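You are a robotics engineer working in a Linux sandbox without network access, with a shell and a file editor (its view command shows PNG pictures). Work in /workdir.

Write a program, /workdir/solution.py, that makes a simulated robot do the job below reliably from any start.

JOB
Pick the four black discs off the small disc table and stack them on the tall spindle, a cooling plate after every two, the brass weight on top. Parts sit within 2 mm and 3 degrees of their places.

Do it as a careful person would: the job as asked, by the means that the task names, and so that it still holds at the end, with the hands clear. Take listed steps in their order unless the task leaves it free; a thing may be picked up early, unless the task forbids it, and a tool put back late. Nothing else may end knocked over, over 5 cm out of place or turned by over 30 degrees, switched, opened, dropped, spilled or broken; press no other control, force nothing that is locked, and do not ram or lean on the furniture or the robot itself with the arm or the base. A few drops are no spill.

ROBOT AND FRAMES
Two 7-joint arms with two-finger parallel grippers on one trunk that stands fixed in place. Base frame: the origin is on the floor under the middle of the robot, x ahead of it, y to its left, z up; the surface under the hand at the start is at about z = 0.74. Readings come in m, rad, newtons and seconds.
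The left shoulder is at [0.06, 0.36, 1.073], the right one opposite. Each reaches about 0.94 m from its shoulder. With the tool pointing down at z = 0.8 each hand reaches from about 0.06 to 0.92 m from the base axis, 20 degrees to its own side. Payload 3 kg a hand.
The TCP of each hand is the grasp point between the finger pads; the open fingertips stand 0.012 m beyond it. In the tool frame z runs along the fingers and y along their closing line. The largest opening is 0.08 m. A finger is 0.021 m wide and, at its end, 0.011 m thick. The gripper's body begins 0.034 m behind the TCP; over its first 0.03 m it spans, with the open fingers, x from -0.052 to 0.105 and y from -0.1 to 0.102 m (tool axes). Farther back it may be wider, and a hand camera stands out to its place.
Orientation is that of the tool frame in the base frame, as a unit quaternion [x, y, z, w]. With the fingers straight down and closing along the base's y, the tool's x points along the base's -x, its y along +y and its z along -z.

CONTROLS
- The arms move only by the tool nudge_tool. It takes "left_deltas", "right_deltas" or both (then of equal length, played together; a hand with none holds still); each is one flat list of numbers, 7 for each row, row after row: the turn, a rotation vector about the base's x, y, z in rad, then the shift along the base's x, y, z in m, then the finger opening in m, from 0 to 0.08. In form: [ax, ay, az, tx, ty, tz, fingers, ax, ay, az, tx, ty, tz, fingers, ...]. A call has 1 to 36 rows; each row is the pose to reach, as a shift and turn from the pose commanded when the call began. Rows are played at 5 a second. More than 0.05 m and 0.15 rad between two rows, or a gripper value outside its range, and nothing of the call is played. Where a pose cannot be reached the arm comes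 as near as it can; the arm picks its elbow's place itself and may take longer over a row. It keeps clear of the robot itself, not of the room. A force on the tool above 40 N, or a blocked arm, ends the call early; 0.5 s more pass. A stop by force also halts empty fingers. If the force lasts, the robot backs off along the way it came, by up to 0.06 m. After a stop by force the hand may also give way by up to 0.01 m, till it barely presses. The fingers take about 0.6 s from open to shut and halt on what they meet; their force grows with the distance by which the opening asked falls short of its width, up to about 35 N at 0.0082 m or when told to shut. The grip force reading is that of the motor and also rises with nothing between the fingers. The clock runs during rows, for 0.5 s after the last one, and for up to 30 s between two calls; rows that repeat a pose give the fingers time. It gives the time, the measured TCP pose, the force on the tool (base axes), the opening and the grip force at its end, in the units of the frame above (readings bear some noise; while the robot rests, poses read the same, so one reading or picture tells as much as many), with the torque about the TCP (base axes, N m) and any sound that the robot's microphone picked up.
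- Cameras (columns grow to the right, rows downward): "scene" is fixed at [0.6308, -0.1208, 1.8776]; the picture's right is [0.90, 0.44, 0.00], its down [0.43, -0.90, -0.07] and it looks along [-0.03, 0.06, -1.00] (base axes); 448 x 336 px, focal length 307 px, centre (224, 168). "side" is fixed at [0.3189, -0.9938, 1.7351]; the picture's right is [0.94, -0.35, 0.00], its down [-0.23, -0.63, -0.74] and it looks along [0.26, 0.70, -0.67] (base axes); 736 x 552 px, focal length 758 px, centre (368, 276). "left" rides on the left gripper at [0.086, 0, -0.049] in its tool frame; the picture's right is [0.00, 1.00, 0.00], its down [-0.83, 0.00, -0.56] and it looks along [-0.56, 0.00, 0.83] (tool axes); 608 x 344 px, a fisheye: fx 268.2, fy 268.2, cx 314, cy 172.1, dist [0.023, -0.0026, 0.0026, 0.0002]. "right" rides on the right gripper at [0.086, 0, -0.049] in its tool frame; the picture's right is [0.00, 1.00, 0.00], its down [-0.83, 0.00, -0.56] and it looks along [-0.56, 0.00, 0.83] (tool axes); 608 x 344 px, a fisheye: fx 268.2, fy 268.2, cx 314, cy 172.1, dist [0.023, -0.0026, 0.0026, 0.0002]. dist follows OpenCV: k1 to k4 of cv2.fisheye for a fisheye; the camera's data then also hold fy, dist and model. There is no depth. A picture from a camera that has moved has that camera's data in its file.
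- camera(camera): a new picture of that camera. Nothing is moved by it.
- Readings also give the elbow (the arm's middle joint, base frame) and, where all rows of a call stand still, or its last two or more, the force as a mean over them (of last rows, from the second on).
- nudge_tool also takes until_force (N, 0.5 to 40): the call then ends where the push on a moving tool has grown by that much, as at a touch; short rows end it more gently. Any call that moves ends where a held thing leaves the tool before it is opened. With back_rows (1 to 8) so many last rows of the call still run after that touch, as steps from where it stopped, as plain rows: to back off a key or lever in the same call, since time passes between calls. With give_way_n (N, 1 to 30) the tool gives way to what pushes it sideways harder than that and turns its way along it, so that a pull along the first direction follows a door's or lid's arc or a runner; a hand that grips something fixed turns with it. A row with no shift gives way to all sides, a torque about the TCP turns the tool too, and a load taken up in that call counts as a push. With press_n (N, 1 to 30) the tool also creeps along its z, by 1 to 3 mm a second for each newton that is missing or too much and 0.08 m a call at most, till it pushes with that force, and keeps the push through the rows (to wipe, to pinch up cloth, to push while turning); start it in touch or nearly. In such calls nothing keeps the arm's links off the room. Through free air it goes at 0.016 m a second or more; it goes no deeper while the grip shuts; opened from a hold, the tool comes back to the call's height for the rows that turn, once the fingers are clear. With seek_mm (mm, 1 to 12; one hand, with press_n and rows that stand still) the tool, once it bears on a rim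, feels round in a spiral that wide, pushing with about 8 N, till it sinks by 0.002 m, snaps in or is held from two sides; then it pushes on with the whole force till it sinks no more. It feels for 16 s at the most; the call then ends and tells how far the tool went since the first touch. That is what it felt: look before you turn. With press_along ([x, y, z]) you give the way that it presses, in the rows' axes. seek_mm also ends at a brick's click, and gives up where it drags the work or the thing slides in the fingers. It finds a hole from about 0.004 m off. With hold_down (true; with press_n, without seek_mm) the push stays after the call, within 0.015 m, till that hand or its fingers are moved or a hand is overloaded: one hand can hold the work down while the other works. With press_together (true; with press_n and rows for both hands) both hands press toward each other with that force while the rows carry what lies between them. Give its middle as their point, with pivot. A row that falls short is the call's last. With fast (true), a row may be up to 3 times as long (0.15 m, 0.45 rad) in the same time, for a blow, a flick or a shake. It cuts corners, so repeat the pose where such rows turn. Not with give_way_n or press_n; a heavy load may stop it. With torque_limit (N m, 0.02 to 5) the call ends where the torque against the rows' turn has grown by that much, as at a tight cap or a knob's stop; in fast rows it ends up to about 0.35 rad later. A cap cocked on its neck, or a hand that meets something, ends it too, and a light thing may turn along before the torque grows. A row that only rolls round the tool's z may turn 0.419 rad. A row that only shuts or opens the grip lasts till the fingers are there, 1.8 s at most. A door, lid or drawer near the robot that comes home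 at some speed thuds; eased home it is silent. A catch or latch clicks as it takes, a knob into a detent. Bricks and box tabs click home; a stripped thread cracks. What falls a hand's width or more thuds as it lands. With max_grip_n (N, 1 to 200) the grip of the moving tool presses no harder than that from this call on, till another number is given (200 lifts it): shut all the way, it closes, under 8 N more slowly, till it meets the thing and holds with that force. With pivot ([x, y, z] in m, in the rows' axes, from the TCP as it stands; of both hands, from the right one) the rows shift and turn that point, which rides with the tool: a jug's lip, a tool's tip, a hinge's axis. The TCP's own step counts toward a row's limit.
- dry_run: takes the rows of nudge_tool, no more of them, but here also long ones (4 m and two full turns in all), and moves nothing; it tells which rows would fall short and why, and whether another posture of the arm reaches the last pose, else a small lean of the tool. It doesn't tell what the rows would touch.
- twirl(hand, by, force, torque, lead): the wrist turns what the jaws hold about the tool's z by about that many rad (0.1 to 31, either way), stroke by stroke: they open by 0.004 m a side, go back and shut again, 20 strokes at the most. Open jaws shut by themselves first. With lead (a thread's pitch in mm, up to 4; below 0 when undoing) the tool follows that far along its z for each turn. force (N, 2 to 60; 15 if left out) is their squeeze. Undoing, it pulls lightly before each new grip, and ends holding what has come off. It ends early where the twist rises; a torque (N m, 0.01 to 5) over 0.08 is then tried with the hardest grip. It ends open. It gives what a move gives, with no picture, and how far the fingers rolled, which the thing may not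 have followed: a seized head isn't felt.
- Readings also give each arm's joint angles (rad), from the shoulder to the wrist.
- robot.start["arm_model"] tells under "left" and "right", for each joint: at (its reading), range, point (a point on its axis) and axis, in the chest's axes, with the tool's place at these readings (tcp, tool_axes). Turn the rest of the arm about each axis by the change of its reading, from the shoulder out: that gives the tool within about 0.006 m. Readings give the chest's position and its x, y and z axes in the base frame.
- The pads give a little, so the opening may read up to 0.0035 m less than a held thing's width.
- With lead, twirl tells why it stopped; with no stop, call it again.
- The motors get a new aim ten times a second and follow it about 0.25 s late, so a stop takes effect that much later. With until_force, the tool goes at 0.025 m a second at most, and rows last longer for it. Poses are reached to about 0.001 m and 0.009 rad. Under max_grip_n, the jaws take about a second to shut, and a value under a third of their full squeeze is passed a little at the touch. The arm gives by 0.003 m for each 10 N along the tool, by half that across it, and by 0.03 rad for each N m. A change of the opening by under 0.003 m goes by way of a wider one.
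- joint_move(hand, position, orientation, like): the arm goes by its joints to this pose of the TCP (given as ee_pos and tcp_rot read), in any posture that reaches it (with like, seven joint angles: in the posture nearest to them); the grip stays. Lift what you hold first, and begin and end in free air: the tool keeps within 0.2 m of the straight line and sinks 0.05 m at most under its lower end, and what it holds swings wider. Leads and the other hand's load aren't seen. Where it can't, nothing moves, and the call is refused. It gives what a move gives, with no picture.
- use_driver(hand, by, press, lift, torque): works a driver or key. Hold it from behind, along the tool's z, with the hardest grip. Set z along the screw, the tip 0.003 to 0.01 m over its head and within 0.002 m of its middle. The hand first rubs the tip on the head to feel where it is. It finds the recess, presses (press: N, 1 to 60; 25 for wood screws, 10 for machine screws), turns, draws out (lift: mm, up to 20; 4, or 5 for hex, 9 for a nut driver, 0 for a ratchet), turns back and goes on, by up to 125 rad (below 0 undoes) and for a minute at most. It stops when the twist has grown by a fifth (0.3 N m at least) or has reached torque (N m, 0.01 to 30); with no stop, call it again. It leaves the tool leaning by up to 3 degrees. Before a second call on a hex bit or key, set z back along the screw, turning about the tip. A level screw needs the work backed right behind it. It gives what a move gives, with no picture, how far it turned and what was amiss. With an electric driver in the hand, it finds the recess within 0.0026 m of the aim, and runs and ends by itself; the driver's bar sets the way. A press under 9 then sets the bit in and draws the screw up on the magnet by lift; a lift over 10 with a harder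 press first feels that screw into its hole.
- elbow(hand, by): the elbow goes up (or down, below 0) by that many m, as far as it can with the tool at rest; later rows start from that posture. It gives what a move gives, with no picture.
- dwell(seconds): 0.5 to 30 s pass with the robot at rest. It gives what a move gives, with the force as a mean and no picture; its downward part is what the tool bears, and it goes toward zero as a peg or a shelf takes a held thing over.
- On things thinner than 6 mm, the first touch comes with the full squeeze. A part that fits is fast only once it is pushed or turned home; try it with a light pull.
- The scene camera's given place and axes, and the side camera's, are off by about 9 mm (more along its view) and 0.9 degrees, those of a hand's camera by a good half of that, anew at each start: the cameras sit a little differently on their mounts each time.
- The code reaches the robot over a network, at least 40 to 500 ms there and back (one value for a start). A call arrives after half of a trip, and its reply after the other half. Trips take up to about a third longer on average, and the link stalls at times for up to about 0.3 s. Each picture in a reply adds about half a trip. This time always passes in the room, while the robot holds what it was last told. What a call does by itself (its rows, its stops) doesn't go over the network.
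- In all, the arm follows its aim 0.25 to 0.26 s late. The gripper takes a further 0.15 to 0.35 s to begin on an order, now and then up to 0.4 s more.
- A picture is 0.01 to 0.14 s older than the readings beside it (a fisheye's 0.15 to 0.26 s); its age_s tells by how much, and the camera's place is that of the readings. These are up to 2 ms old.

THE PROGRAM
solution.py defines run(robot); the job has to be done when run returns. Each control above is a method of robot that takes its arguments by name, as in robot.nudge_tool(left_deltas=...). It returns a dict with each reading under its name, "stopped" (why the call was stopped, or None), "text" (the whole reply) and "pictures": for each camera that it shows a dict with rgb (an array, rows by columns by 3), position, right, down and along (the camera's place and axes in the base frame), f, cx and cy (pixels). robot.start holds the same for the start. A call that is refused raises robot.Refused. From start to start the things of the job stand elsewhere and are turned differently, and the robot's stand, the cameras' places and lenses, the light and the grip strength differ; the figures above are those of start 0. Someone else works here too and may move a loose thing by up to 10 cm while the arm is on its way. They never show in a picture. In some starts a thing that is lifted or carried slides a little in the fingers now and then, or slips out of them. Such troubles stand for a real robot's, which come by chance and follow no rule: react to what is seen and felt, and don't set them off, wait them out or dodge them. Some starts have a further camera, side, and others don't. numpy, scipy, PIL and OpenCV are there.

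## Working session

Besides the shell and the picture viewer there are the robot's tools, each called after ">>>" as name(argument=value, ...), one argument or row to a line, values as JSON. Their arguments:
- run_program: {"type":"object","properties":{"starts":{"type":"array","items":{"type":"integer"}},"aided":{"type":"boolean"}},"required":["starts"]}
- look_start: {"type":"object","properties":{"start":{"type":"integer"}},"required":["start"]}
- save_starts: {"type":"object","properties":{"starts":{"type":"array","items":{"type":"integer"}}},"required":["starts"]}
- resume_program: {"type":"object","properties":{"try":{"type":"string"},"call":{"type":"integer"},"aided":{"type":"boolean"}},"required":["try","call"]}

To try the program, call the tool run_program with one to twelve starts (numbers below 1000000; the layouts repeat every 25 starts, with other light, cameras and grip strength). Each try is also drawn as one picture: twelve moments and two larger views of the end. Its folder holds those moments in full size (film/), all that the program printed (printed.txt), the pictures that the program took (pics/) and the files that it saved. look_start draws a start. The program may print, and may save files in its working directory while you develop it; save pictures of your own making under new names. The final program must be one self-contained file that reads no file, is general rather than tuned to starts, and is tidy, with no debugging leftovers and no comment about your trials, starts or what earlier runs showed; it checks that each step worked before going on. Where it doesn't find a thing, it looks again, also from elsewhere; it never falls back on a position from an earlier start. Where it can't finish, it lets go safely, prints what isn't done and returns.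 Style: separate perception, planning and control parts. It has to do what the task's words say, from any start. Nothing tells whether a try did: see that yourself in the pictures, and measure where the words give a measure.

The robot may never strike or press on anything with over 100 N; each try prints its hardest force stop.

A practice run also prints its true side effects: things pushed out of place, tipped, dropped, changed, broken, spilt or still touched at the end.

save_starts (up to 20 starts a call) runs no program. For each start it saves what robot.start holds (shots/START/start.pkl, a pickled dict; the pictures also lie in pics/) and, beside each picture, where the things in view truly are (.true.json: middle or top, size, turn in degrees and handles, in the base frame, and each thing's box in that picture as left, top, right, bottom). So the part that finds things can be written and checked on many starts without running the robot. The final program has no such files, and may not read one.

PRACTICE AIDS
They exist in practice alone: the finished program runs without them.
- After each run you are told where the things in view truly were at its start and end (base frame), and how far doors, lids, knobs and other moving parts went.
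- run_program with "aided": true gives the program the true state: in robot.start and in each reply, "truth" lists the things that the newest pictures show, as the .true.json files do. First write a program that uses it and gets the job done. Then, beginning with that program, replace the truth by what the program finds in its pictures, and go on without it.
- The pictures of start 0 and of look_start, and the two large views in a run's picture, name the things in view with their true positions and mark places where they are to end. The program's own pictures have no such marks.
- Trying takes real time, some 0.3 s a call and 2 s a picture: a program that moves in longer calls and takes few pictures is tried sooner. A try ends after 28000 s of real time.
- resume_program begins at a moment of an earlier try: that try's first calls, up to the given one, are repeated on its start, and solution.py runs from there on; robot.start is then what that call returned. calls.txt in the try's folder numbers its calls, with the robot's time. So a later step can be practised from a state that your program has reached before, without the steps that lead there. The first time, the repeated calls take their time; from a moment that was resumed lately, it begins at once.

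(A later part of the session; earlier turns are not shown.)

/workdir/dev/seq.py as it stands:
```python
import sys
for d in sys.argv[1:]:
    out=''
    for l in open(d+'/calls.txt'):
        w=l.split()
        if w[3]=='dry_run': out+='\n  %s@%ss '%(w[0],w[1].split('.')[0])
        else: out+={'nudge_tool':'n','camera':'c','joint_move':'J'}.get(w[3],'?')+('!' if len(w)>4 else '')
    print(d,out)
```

```bash
cd /workdir && cmp solution.py tmp/clean_v4.py && cmp solution.py runs/059_start159/solution.py && echo same; python3 dev/seq.py runs/059_start1* | grep -v '^runs' | awk '{print $2}' | sort | uniq -c; grep -nE "open\(|truth|pickle|start [0-9]|TODO|debug|print\(" solution.py; sed -n 330,396p solution.py; sed -n 700,1010p solution.py
```

```text
same
     12 ncnnnncnnnnnJcc
     32 nnnnncnncnnnJccJ
     30 nnnnncnncnnnnJccJ
      4 nnnnnncnncnnnJccJ
      6 nnnnnncnncnnnnJccJ
1427:        print(f"Stopped: {reason}. Not stacked: {job.left_to_do()}.")
1430:        print("Done: four discs, two cooling plates and the brass weight are on the spindle.")
    def discs(self, radius, axes, layer):
        """How well a tilted disc with a plain face would explain the edges round each place of a layer."""
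        score = 0
        for outward in RING[::3] @ axes.T:
            along = np.float32(np.cross(axes[:, 2], outward))
            x, y, z = np.rint(radius * outward / self.CELL).astype(int)
            score += np.roll(self.tensors[max(layer + z, 0)] @ np.outer(along, along).ravel(), (-x, -y), axis=(0, 1))
            x, y, z = np.rint(0.7 * radius * outward / self.CELL).astype(int)
            score -= 0.4 * np.roll(self.clutter[layer + z], (-x, -y), axis=(0, 1))
        return score


def yellowness(colours):
    red, green, blue = np.moveaxis(colours, -1, 0)
    return np.clip(((np.minimum(red, 1.5 * green) - blue) / (red + 25) - 0.45) / 0.25, 0, 1)


def brightness(views, body):
    """The typical brightness of a flat part's face."""
    face = body.foot + np.array([radius * RING for radius in (0.05, 0.06, 0.07)]) @ body.axes.T
    values = []
    for view in views:
        pixels = view.project(face)
        values.append(view.colours(pixels).mean(axis=2)[view.shows(pixels)])
    return np.median(np.concatenate(values))


def clearest(views, body):
    """The support for a body in the two views that show it best."""
    return np.mean(sorted(view.support(body) for view in views)[-2:])


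def best_fit(views, guesses, least_support):
    """Fit the likeliest guesses one by one; gives the one that the pictures bear out best, or None."""
    best = None
    for body in sorted(guesses, key=lambda guess: clearest(views, guess))[-4:]:
        trial = [copy.copy(view) for view in views]
        adjust(trial, [body], FINE)
        support = clearest(trial, body)
        if support >= least_support:
            best, least_support = body, support
    return best


def spread(body, step, *spans):
    """Copies of a body on a grid, over a span (from, to) along each of its axes."""
    ticks = [np.arange(low, high + step / 2, step) for low, high in spans]
    return [replace(body, foot=body.foot + body.axes @ offset) for offset in itertools.product(*ticks)]


def find_layout(views):
    """The bench before the job, and how each camera is mounted; None unless every thing is seen."""
    bench = Map(views, *SEARCH_AREA)
    places = bench.peaks(bench.rings(DISC.radius, SHOULDER_HEIGHT + DISC.thickness), len(ORDER), 1.8 * DISC.radius)
    feet = sorted((point(xy, BENCH + SHOULDER_HEIGHT) for xy, _ in places),
                  key=lambda foot: brightness(views, flat_body(DISC, foot, FIXED)))
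    kinds = [DISC] * ORDER.count(DISC) + [PLATE] * ORDER.count(PLATE)
    flats = [flat_body(kind, foot, SLIDING) for kind, foot in zip(kinds, feet)]
    (xy, _), = bench.peaks(sum(bench.rings(radius, top) for radius, _, top in SPINDLE_RIMS), 1, 0)
    spindle = Body(SPINDLE_RIMS, point(xy, BENCH), SLIDING)
    mounts = adjust(views, [*flats, spindle], COARSE, MOUNT_SLACK)
    shades = {kind: [brightness(views, body) for body, other in zip(flats, kinds) if other is kind] for kind in kinds}
    if (min(clearest(views, body) for body in [*flats, spindle]) < 0.7
            or min(shades[PLATE]) < 1.4 * max(shades[DISC])):
        return None
    parts = [Part(kind, body.foot, peg=body.foot[:2]) for kind, body in zip(kinds, flats)]
    table = np.mean([part.foot[:2] for part in parts if part.kind is DISC], axis=0)
            heights = part.rim[:, 2] - BENCH
            rows.append((*part.foot[:2], part.kind.radius, heights.min(), heights.max() + part.kind.thickness))
    if world.stacked and without != "stack":
        rows.append((*world.spindle, PLATE.radius, PLATFORM_HEIGHT, world.stack_top - BENCH))
    if world.weight is not None and without != "weight":
        x, y, z = world.weight - BENCH * UP
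        rows += [(x, y, FLANGE_RADIUS, z, z + FLANGE_HEIGHT), (x, y, COLLAR_RADIUS, z, z + COLLAR_HEIGHT)]
    return np.array(rows) + (0, 0, 0, BENCH, BENCH)


def distances(points, cylinders, slack=0.005):
    """Distance from each point to the nearest cylinder, whose radius is widened by the slack."""
    x, y, radius, bottom, top = cylinders.T
    across = np.hypot(points[:, :1] - x, points[:, 1:2] - y) - radius - slack
    above = np.maximum(points[:, 2:] - top, bottom - points[:, 2:])
    outside = np.hypot(np.maximum(across, 0), np.maximum(above, 0))
    return (outside + np.minimum(np.maximum(across, above), 0)).min(axis=1)


def way_from_under(part, cylinders):
    """The level shift that takes a part out from under whatever overhangs it."""
    offsets = part.rim[:, None, :2] - cylinders[:, :2]
    depths = (cylinders[:, 2] + 0.01 - np.linalg.norm(offsets, axis=2)) * (part.rim[:, 2:] + 0.005 < cylinders[:, 3])
    deepest = np.unravel_index(depths.argmax(), depths.shape)
    return point(depths[deepest] * unit(offsets[deepest]), 0)


def hand_clearance(poses, cylinders, slack=0.005):
    """Least distance between the cylinders and the hand on its way through the poses."""
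    points = []
    for pose in [poses[0]] + subdivide(poses, 0.02, 0.2):
        finger = FINGER_POINTS + (0, pose.opening / 2, 0)
        points.append(np.vstack([HAND_POINTS, finger, finger * (1, -1, 1)]) @ pose.axes.T + pose.position)
    points = np.vstack(points)
    points = points[points[:, 2] < cylinders[:, 4].max() + 0.03]
    return min(distances(points, cylinders, slack).min(initial=1.0), 0.03)


def arm_clearance(kinematics, track, cylinders):
    centres, radii = map(np.concatenate, zip(*map(kinematics.wrist_spheres, track)))
    return (distances(centres, cylinders) - radii).min()


@dataclass
class RimGrip:
    """A hand that points at a flat part's middle, with one finger above its rim and one below."""
    part: Part
    side: int
    heading: float = 0
    bite: Bite = BITES[0]
    aside: np.ndarray = 0

    def pose(self, pitch, opening, inside, height, finger, along):
        """The pose that puts a point of a finger's pad so far inside the rim and so high over the underside.

        finger is 1 for the upper one and -1 for the lower; along is measured from the TCP.
        """
        normal, tilt = self.part.normal, math.radians(pitch)
        forward = unit(np.cross(direction(self.heading + 90), normal))
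        tool_z = forward * math.cos(tilt) - normal * math.sin(tilt)
        upward = forward * math.sin(tilt) + normal * math.cos(tilt)
        axes = np.column_stack([np.cross(self.side * upward, tool_z), self.side * upward, tool_z])
        target = self.part.foot + height * normal - (self.part.kind.radius - inside) * forward
        return Pose(target - finger * opening / 2 * upward - along * tool_z, axes, opening)

    def reaching(self):
        """Poses above the rim, beside it and around it."""
        pitch, depth = self.bite
        overlap, tilt = depth + FINGERTIP, math.radians(pitch)
        opening = overlap * math.tan(tilt) + 0.015 / math.cos(tilt)
        beside, around = (self.pose(pitch, opening, inside, -0.004, -1, -depth)
                          for inside in (-0.013 - overlap * math.cos(tilt), 0))
        return [at_height(beside, CARRY_HEIGHT), beside, around]

    def lifting(self):
        """Poses that ease the pinched part off its support and raise it; off a peg it also comes level."""
        pitch, depth = self.bite
        free = shifted(self.pose(0.45 * pitch, 0, depth + 0.006, 0.055, 1, 0), self.aside)
        axes = self.pose(0, 0, 0, 0, 1, 0).axes if self.part.on_peg else free.axes
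        return [free, Pose(point(free.position, CARRY_HEIGHT), axes, 0)]

    def threading(self, centre_in_tool=None):
        """Poses that hold the part high above the spindle, over its tip and on its shaft."""
        if centre_in_tool is None:
            centre_in_tool = np.array([0, 0, self.part.kind.radius - 0.02])
        poses = []
        for pitch, z in ((0, CARRY_HEIGHT), (THREAD_PITCH / 2, BENCH + TIP_HEIGHT + 0.015), (THREAD_PITCH, 0)):
            axes = self.pose(pitch, 0, 0, 0, 1, 0).axes
            poses.append(Pose(point(self.part.foot, z) - axes @ centre_in_tool, axes, 0))
        return poses[:2] + [at_height(poses[2], BENCH + 0.098)]

    def lowering(self):
        """Poses that guide the loose rim down onto the stack, slip off it and smooth it down."""
        steps = ((30, 0.02, 0.022, BENCH + 0.085 - self.part.foot[2]), (50, 0.024, 0.025, 0.026),
                 (52, 0.024, 0.013, 0.02), (54, 0.024, 0.013, self.part.kind.thickness + 0.006))
        return [self.pose(*step, 1, FINGERTIP) for step in steps]

    def leaving(self):
        clear = self.pose(50, 0.024, -0.015, 0.035, 1, FINGERTIP)
        return [clear, at_height(clear, SWING_HEIGHT)]

    def picking(self):
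        reaching = self.reaching()
        pinching = reaching[-1]._replace(opening=reaching[-1].opening - 0.018)
        return [at_height(reaching[0], SWING_HEIGHT), *reaching, pinching, *self.lifting()]

    def placing(self):
        return self.threading() + self.lowering() + self.leaving()


Route = namedtuple("Route", "hand posture path part")
Transfer = namedtuple("Transfer", "hand posture path part source target")


def facing(kinematics, xy):
    offset = xy[:2] - kinematics.points[0, :2]
    return math.degrees(math.atan2(offset[1], offset[0]))


def grip_options(kinematics, grip, bend, turns, path_of, cylinders, count=3):
    """The best headings, turned by one of the angles from the arm's own direction, as (score, grip, posture)."""
    clear = []
    for turn in turns:
        turned = replace(grip, heading=facing(kinematics, grip.part.foot) + bend * turn)
        if abs(turned.heading) < 100:
            clearance = hand_clearance(path_of(turned), cylinders)
            if clearance >= MIN_CLEARANCE:
                clear.append((min(clearance, 0.015) / 0.015 - abs(turn - 55) / 150, turned))
    options = []
    for score, turned in sorted(clear, key=lambda option: -option[0]):
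        path = path_of(turned)
        for posture in kinematics.postures(path[0]):
            margin = kinematics_margin(kinematics, path, posture, cylinders)
            if margin:
                options.append((score + min(margin, 0.5) / 0.5, turned, posture))
                break
        if len(options) == count:
            break
    return options


def kinematics_margin(kinematics, path, posture, cylinders):
    """How far the joints stay from their limits along a path; 0 if the arm cannot follow it freely."""
    track = kinematics.follow(subdivide(path, 0.08, 0.3), posture)
    if not track or arm_clearance(kinematics, track, cylinders) < 0:
        return 0
    return min(map(kinematics.margin, track))


def transfers_by(hand, kinematics, world, parts):
    """Yield ways for one arm to bring one of these like parts to the spindle, the deeper bites first."""
    seat = Part(parts[0].kind, point(world.spindle, world.stack_top))
    targets = {(side, bend): grip_options(kinematics, RimGrip(seat, side), bend, LEVEL_TURNS, RimGrip.placing,
                                          obstacles(world, "stack"))
               for side, bend in itertools.product((1, -1), (1, -1))}
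    for bite in BITES:
        candidates = []
        for part, (side, bend) in itertools.product(parts, filter(targets.get, targets)):
            cylinders = obstacles(world, part)
            grip = RimGrip(part, side, bite=bite, aside=way_from_under(part, cylinders))
            turns = LEVEL_TURNS if part.on_peg else STEEP_TURNS
            sources = grip_options(kinematics, grip, bend, turns, RimGrip.picking, cylinders)
            for (a, source, posture), (b, target, _) in itertools.product(sources, targets[side, bend]):
                transfer = Transfer(hand, posture, source.picking() + target.placing(), part, source, target)
                candidates.append((min(a, b) + 0.3 * (a + b) - part.foot[0], transfer))
        for _, transfer in sorted(candidates, key=lambda candidate: -candidate[0]):
            if kinematics_margin(kinematics, transfer.path, transfer.posture, obstacles(world, transfer.part)):
                yield transfer


def plan_transfers(world, kind, arms):
    """Yield ways to bring a part of this kind to the spindle: fallen parts first, and by the nearer arm."""
    for on_peg in (False, True):
        parts = [part for part in world.waiting if part.kind is kind and part.on_peg == on_peg]
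        if parts:
            for hand in nearest_first(arms, np.mean([part.foot[:2] for part in parts], axis=0)):
                yield from transfers_by(hand, arms[hand], world, parts)


def spanning(part, heading, side):
    """The pose with one fingertip in a part's hole and one outside its rim, both as low as its underside."""
    axes = part.axes @ upright_axes(heading)
    return Pose(part.foot + axes @ (0, side * (part.kind.radius + HOLE_SPAN) / 2, -FINGERTIP), axes, MAX_OPENING)


def return_paths(part, cylinders):
    """The free paths on which a hand that spans a part takes it over its peg, the roomiest first."""
    home, aside = Part(part.kind, point(part.peg, BENCH + PEG_HEIGHT)), way_from_under(part, cylinders)
    paths = []
    for heading, side in itertools.product(range(-180, 180, 10), (1, -1)):
        around, placed = spanning(part, heading, side), spanning(home, heading, side)
        above, free = shifted(around, 0.025 * part.normal), shifted(around, 0.02 * part.normal + aside)
        if hand_clearance([at_height(above, CARRY_HEIGHT), above, around], cylinders) >= MIN_CLEARANCE:
            paths.append([at_height(above, SWING_HEIGHT), above, around, free, at_height(free, BENCH + 0.17),
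                          at_height(placed, BENCH + 0.17), placed])
    return sorted(paths, key=lambda path: -hand_clearance(path[1:3], cylinders[1:]))


def routes_along(paths, part, arms, cylinders):
    """Yield the routes by which the arms can follow these paths to a part, the nearer arm's first."""
    for hand, path in itertools.product(nearest_first(arms, part.foot[:2]), paths):
        for posture in [arms[hand].upright_posture(path[0]), *arms[hand].postures(path[0])]:
            if posture is not None and kinematics_margin(arms[hand], path, posture, cylinders):
                yield Route(hand, posture, path, part)
                break


def plan_returns(world, arms):
    """Yield ways to put a fallen part, whose rim cannot be pinched, back over its peg."""
    for part in [part for part in world.waiting if not part.on_peg]:
        cylinders = obstacles(world, part, bench=-0.006)
        yield from routes_along(return_paths(part, cylinders), part, arms, cylinders)


def plan_levellings(world, part, arms):
    """Ways to bring the fingertips down on the high side of a part on the shaft, with the palm beside the tip."""
    cylinders, paths = obstacles(world), []
    downhill = math.degrees(math.atan2(part.normal[1], part.normal[0]))
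    stations = ((0.05, SWING_HEIGHT), (0.05, BENCH + 0.175), (0.08, PALM_OVER_TIP + 0.005),
                (0.08, world.stack_top + part.kind.thickness + FINGERTIP + 0.005))
    for heading in downhill + np.array([0, 12, -12, 24, -24, 36, -36]):
        path = [Pose(point(world.spindle, z) - radius * direction(heading), upright_axes(heading), 0.024)
                for radius, z in stations]
        if hand_clearance(path, cylinders) >= MIN_CLEARANCE:
            paths.append(path)
    return routes_along(paths, part, arms, cylinders)


def is_on_shaft(world, middle):
    """Whether a ring with its middle there has the spindle's tip through it."""
    return np.linalg.norm(middle[:2] - world.spindle) < 0.012 and middle[2] < BENCH + TIP_HEIGHT - 0.01


def is_seated(world, part):
    """Whether a part on the spindle lies level, and as low as those stacked before it allow."""
    return part.foot[2] < world.stack_top + 0.006 and part.normal[2] > 0.998


def untried_first(plans, tried):
    """The plans in their order, except that those whose grip has been tried before come last."""
    repeats = []
    for plan in plans:
        if any(is_near(plan.path[2], earlier.path[2], 0.015, 0.15) for earlier in tried):
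            repeats.append(plan)
        else:
            yield plan
    yield from repeats


def nearest_first(arms, xy):
    return sorted(arms, key=lambda hand: np.linalg.norm(xy - arms[hand].points[0, :2]))


WEIGHT_CARRY_HEIGHT = BENCH + TIP_HEIGHT + 0.02 + WEIGHT_GRIP_HEIGHT
WEIGHT_POINTS = np.array([point(radius * direction(angle), z - WEIGHT_GRIP_HEIGHT)
                          for angle in range(0, 360, 12)
                          for radius, z in ((FLANGE_RADIUS, FLANGE_HEIGHT), (COLLAR_RADIUS, COLLAR_HEIGHT / 2),
                                            (COLLAR_RADIUS, COLLAR_HEIGHT))])
WeightPick = namedtuple("WeightPick", "hand posture path reaching lifting")


def ways_out(world):
    """Lifts and sideways shifts after which the weight can rise past whatever overhangs its flange.

    They come as (clearance, lift, shift), the best first.
    """
    cylinders, start = obstacles(world, "weight"), world.weight + WEIGHT_GRIP_HEIGHT * UP

    def clearance(a, b):
        points = np.vstack([WEIGHT_POINTS + start + place for place in np.linspace(a, b, 16)])
        return distances(points, cylinders, slack=0).min()

    shifts = [length * direction(angle) for length in (0.02, 0.035, 0.05) for angle in range(0, 360, 20)]
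    ways = []
    for lift, shift in itertools.product((0.003 * UP, 0.018 * UP), [np.zeros(3)] + shifts):
        sliding = min(clearance(lift + shift / 4, lift + shift), clearance(0.003 * UP, lift))
        rising = clearance(lift + shift, shift + 0.1 * UP)
        ways.append((min(sliding + 0.006, rising, 0.008) - 0.02 * np.linalg.norm(shift), lift, shift))
    return sorted(ways, key=lambda way: -way[0])[:8]


def weight_threading(world, axes, grip_offset=WEIGHT_GRIP_HEIGHT * UP):
    """Poses with the weight over the spindle's tip, and as low on the shaft as the stack and the palm allow.

    grip_offset leads from the middle of the weight's foot to the TCP.
    """
    low = Pose(point(world.spindle, world.stack_top) + grip_offset, axes, 0)
    return [at_height(low, WEIGHT_CARRY_HEIGHT), at_height(low, max(low.position[2], PALM_OVER_TIP))]


def collar_grips(world, pitch, ways):
    """The roomiest grips on the weight's collar with the fingers pitched so, as (reaching, lifting) poses."""
    cylinders, grips = obstacles(world, "weight"), []
    for heading in range(-180, 180, 10):
        around = Pose(world.weight + WEIGHT_GRIP_HEIGHT * UP, upright_axes(heading, pitch), 0.072)
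        reaching = [at_height(around, SWING_HEIGHT), at_height(around, BENCH + 0.14), around]
        room = hand_clearance(reaching[1:], cylinders, slack=0)
        if room < 0.002:
            continue
        options = []
        for clearance, lift, shift in ways:
            raised = shifted(around, lift)._replace(opening=2 * COLLAR_RADIUS)
            lifting = [raised, shifted(raised, shift), at_height(shifted(raised, shift), WEIGHT_CARRY_HEIGHT)]
            score = min(room, hand_clearance(lifting, cylinders, slack=0), clearance + 0.012) + clearance
            options.append((score - abs(heading) * 5e-5, reaching, [pose._replace(opening=0) for pose in lifting]))
        grips.append(max(options, key=lambda option: option[0]))
    return [grip[1:] for grip in sorted(grips, key=lambda grip: -grip[0])[:12]]


def plan_weight_picks(world, arms):
    """Yield ways to take the weight by its collar: from straight above first, and by the nearer arm."""
```

View /workdir/runs/059_start158/film.png

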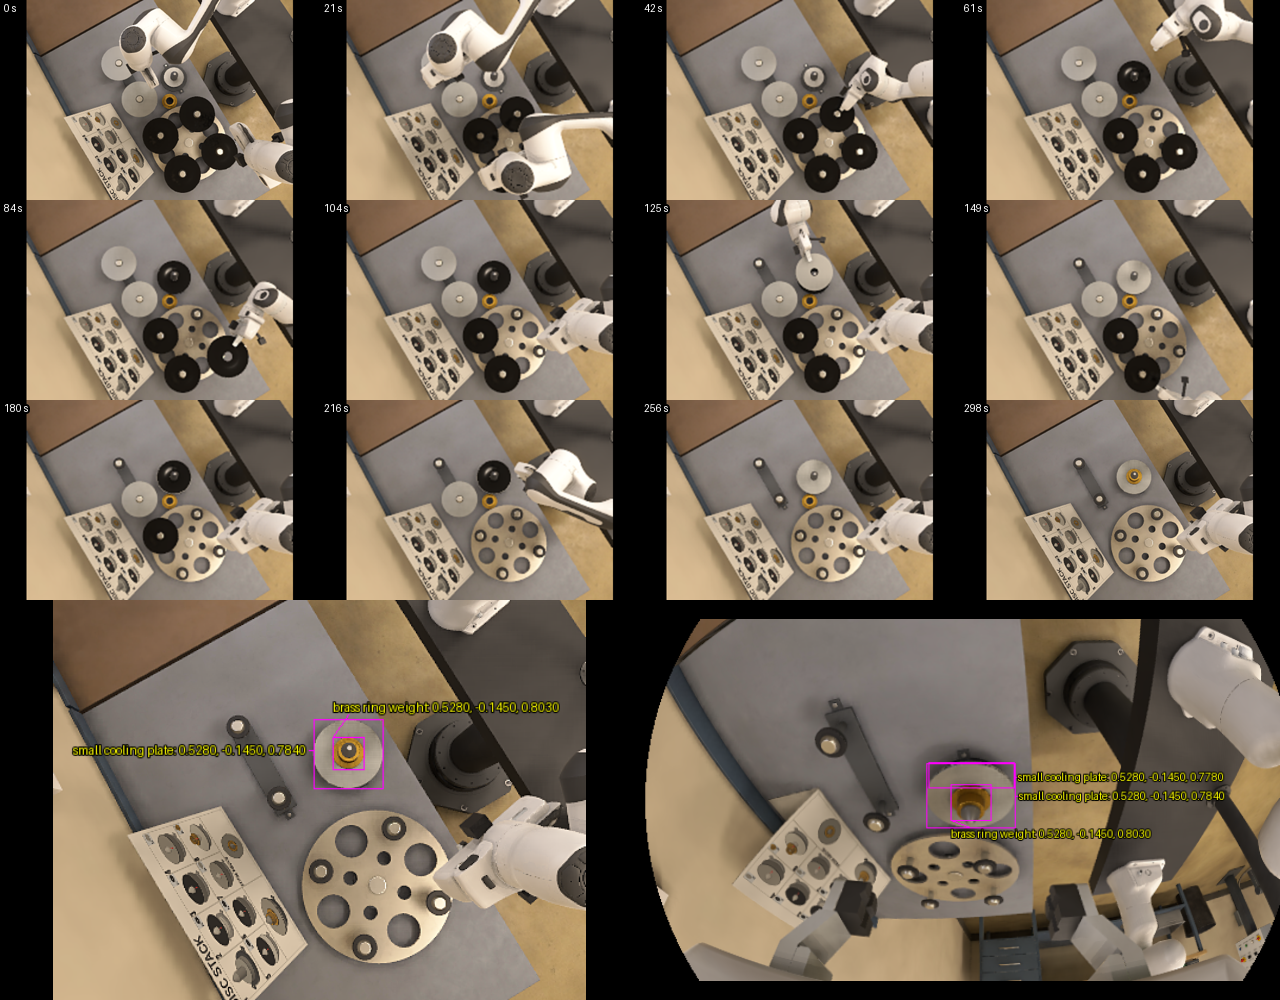

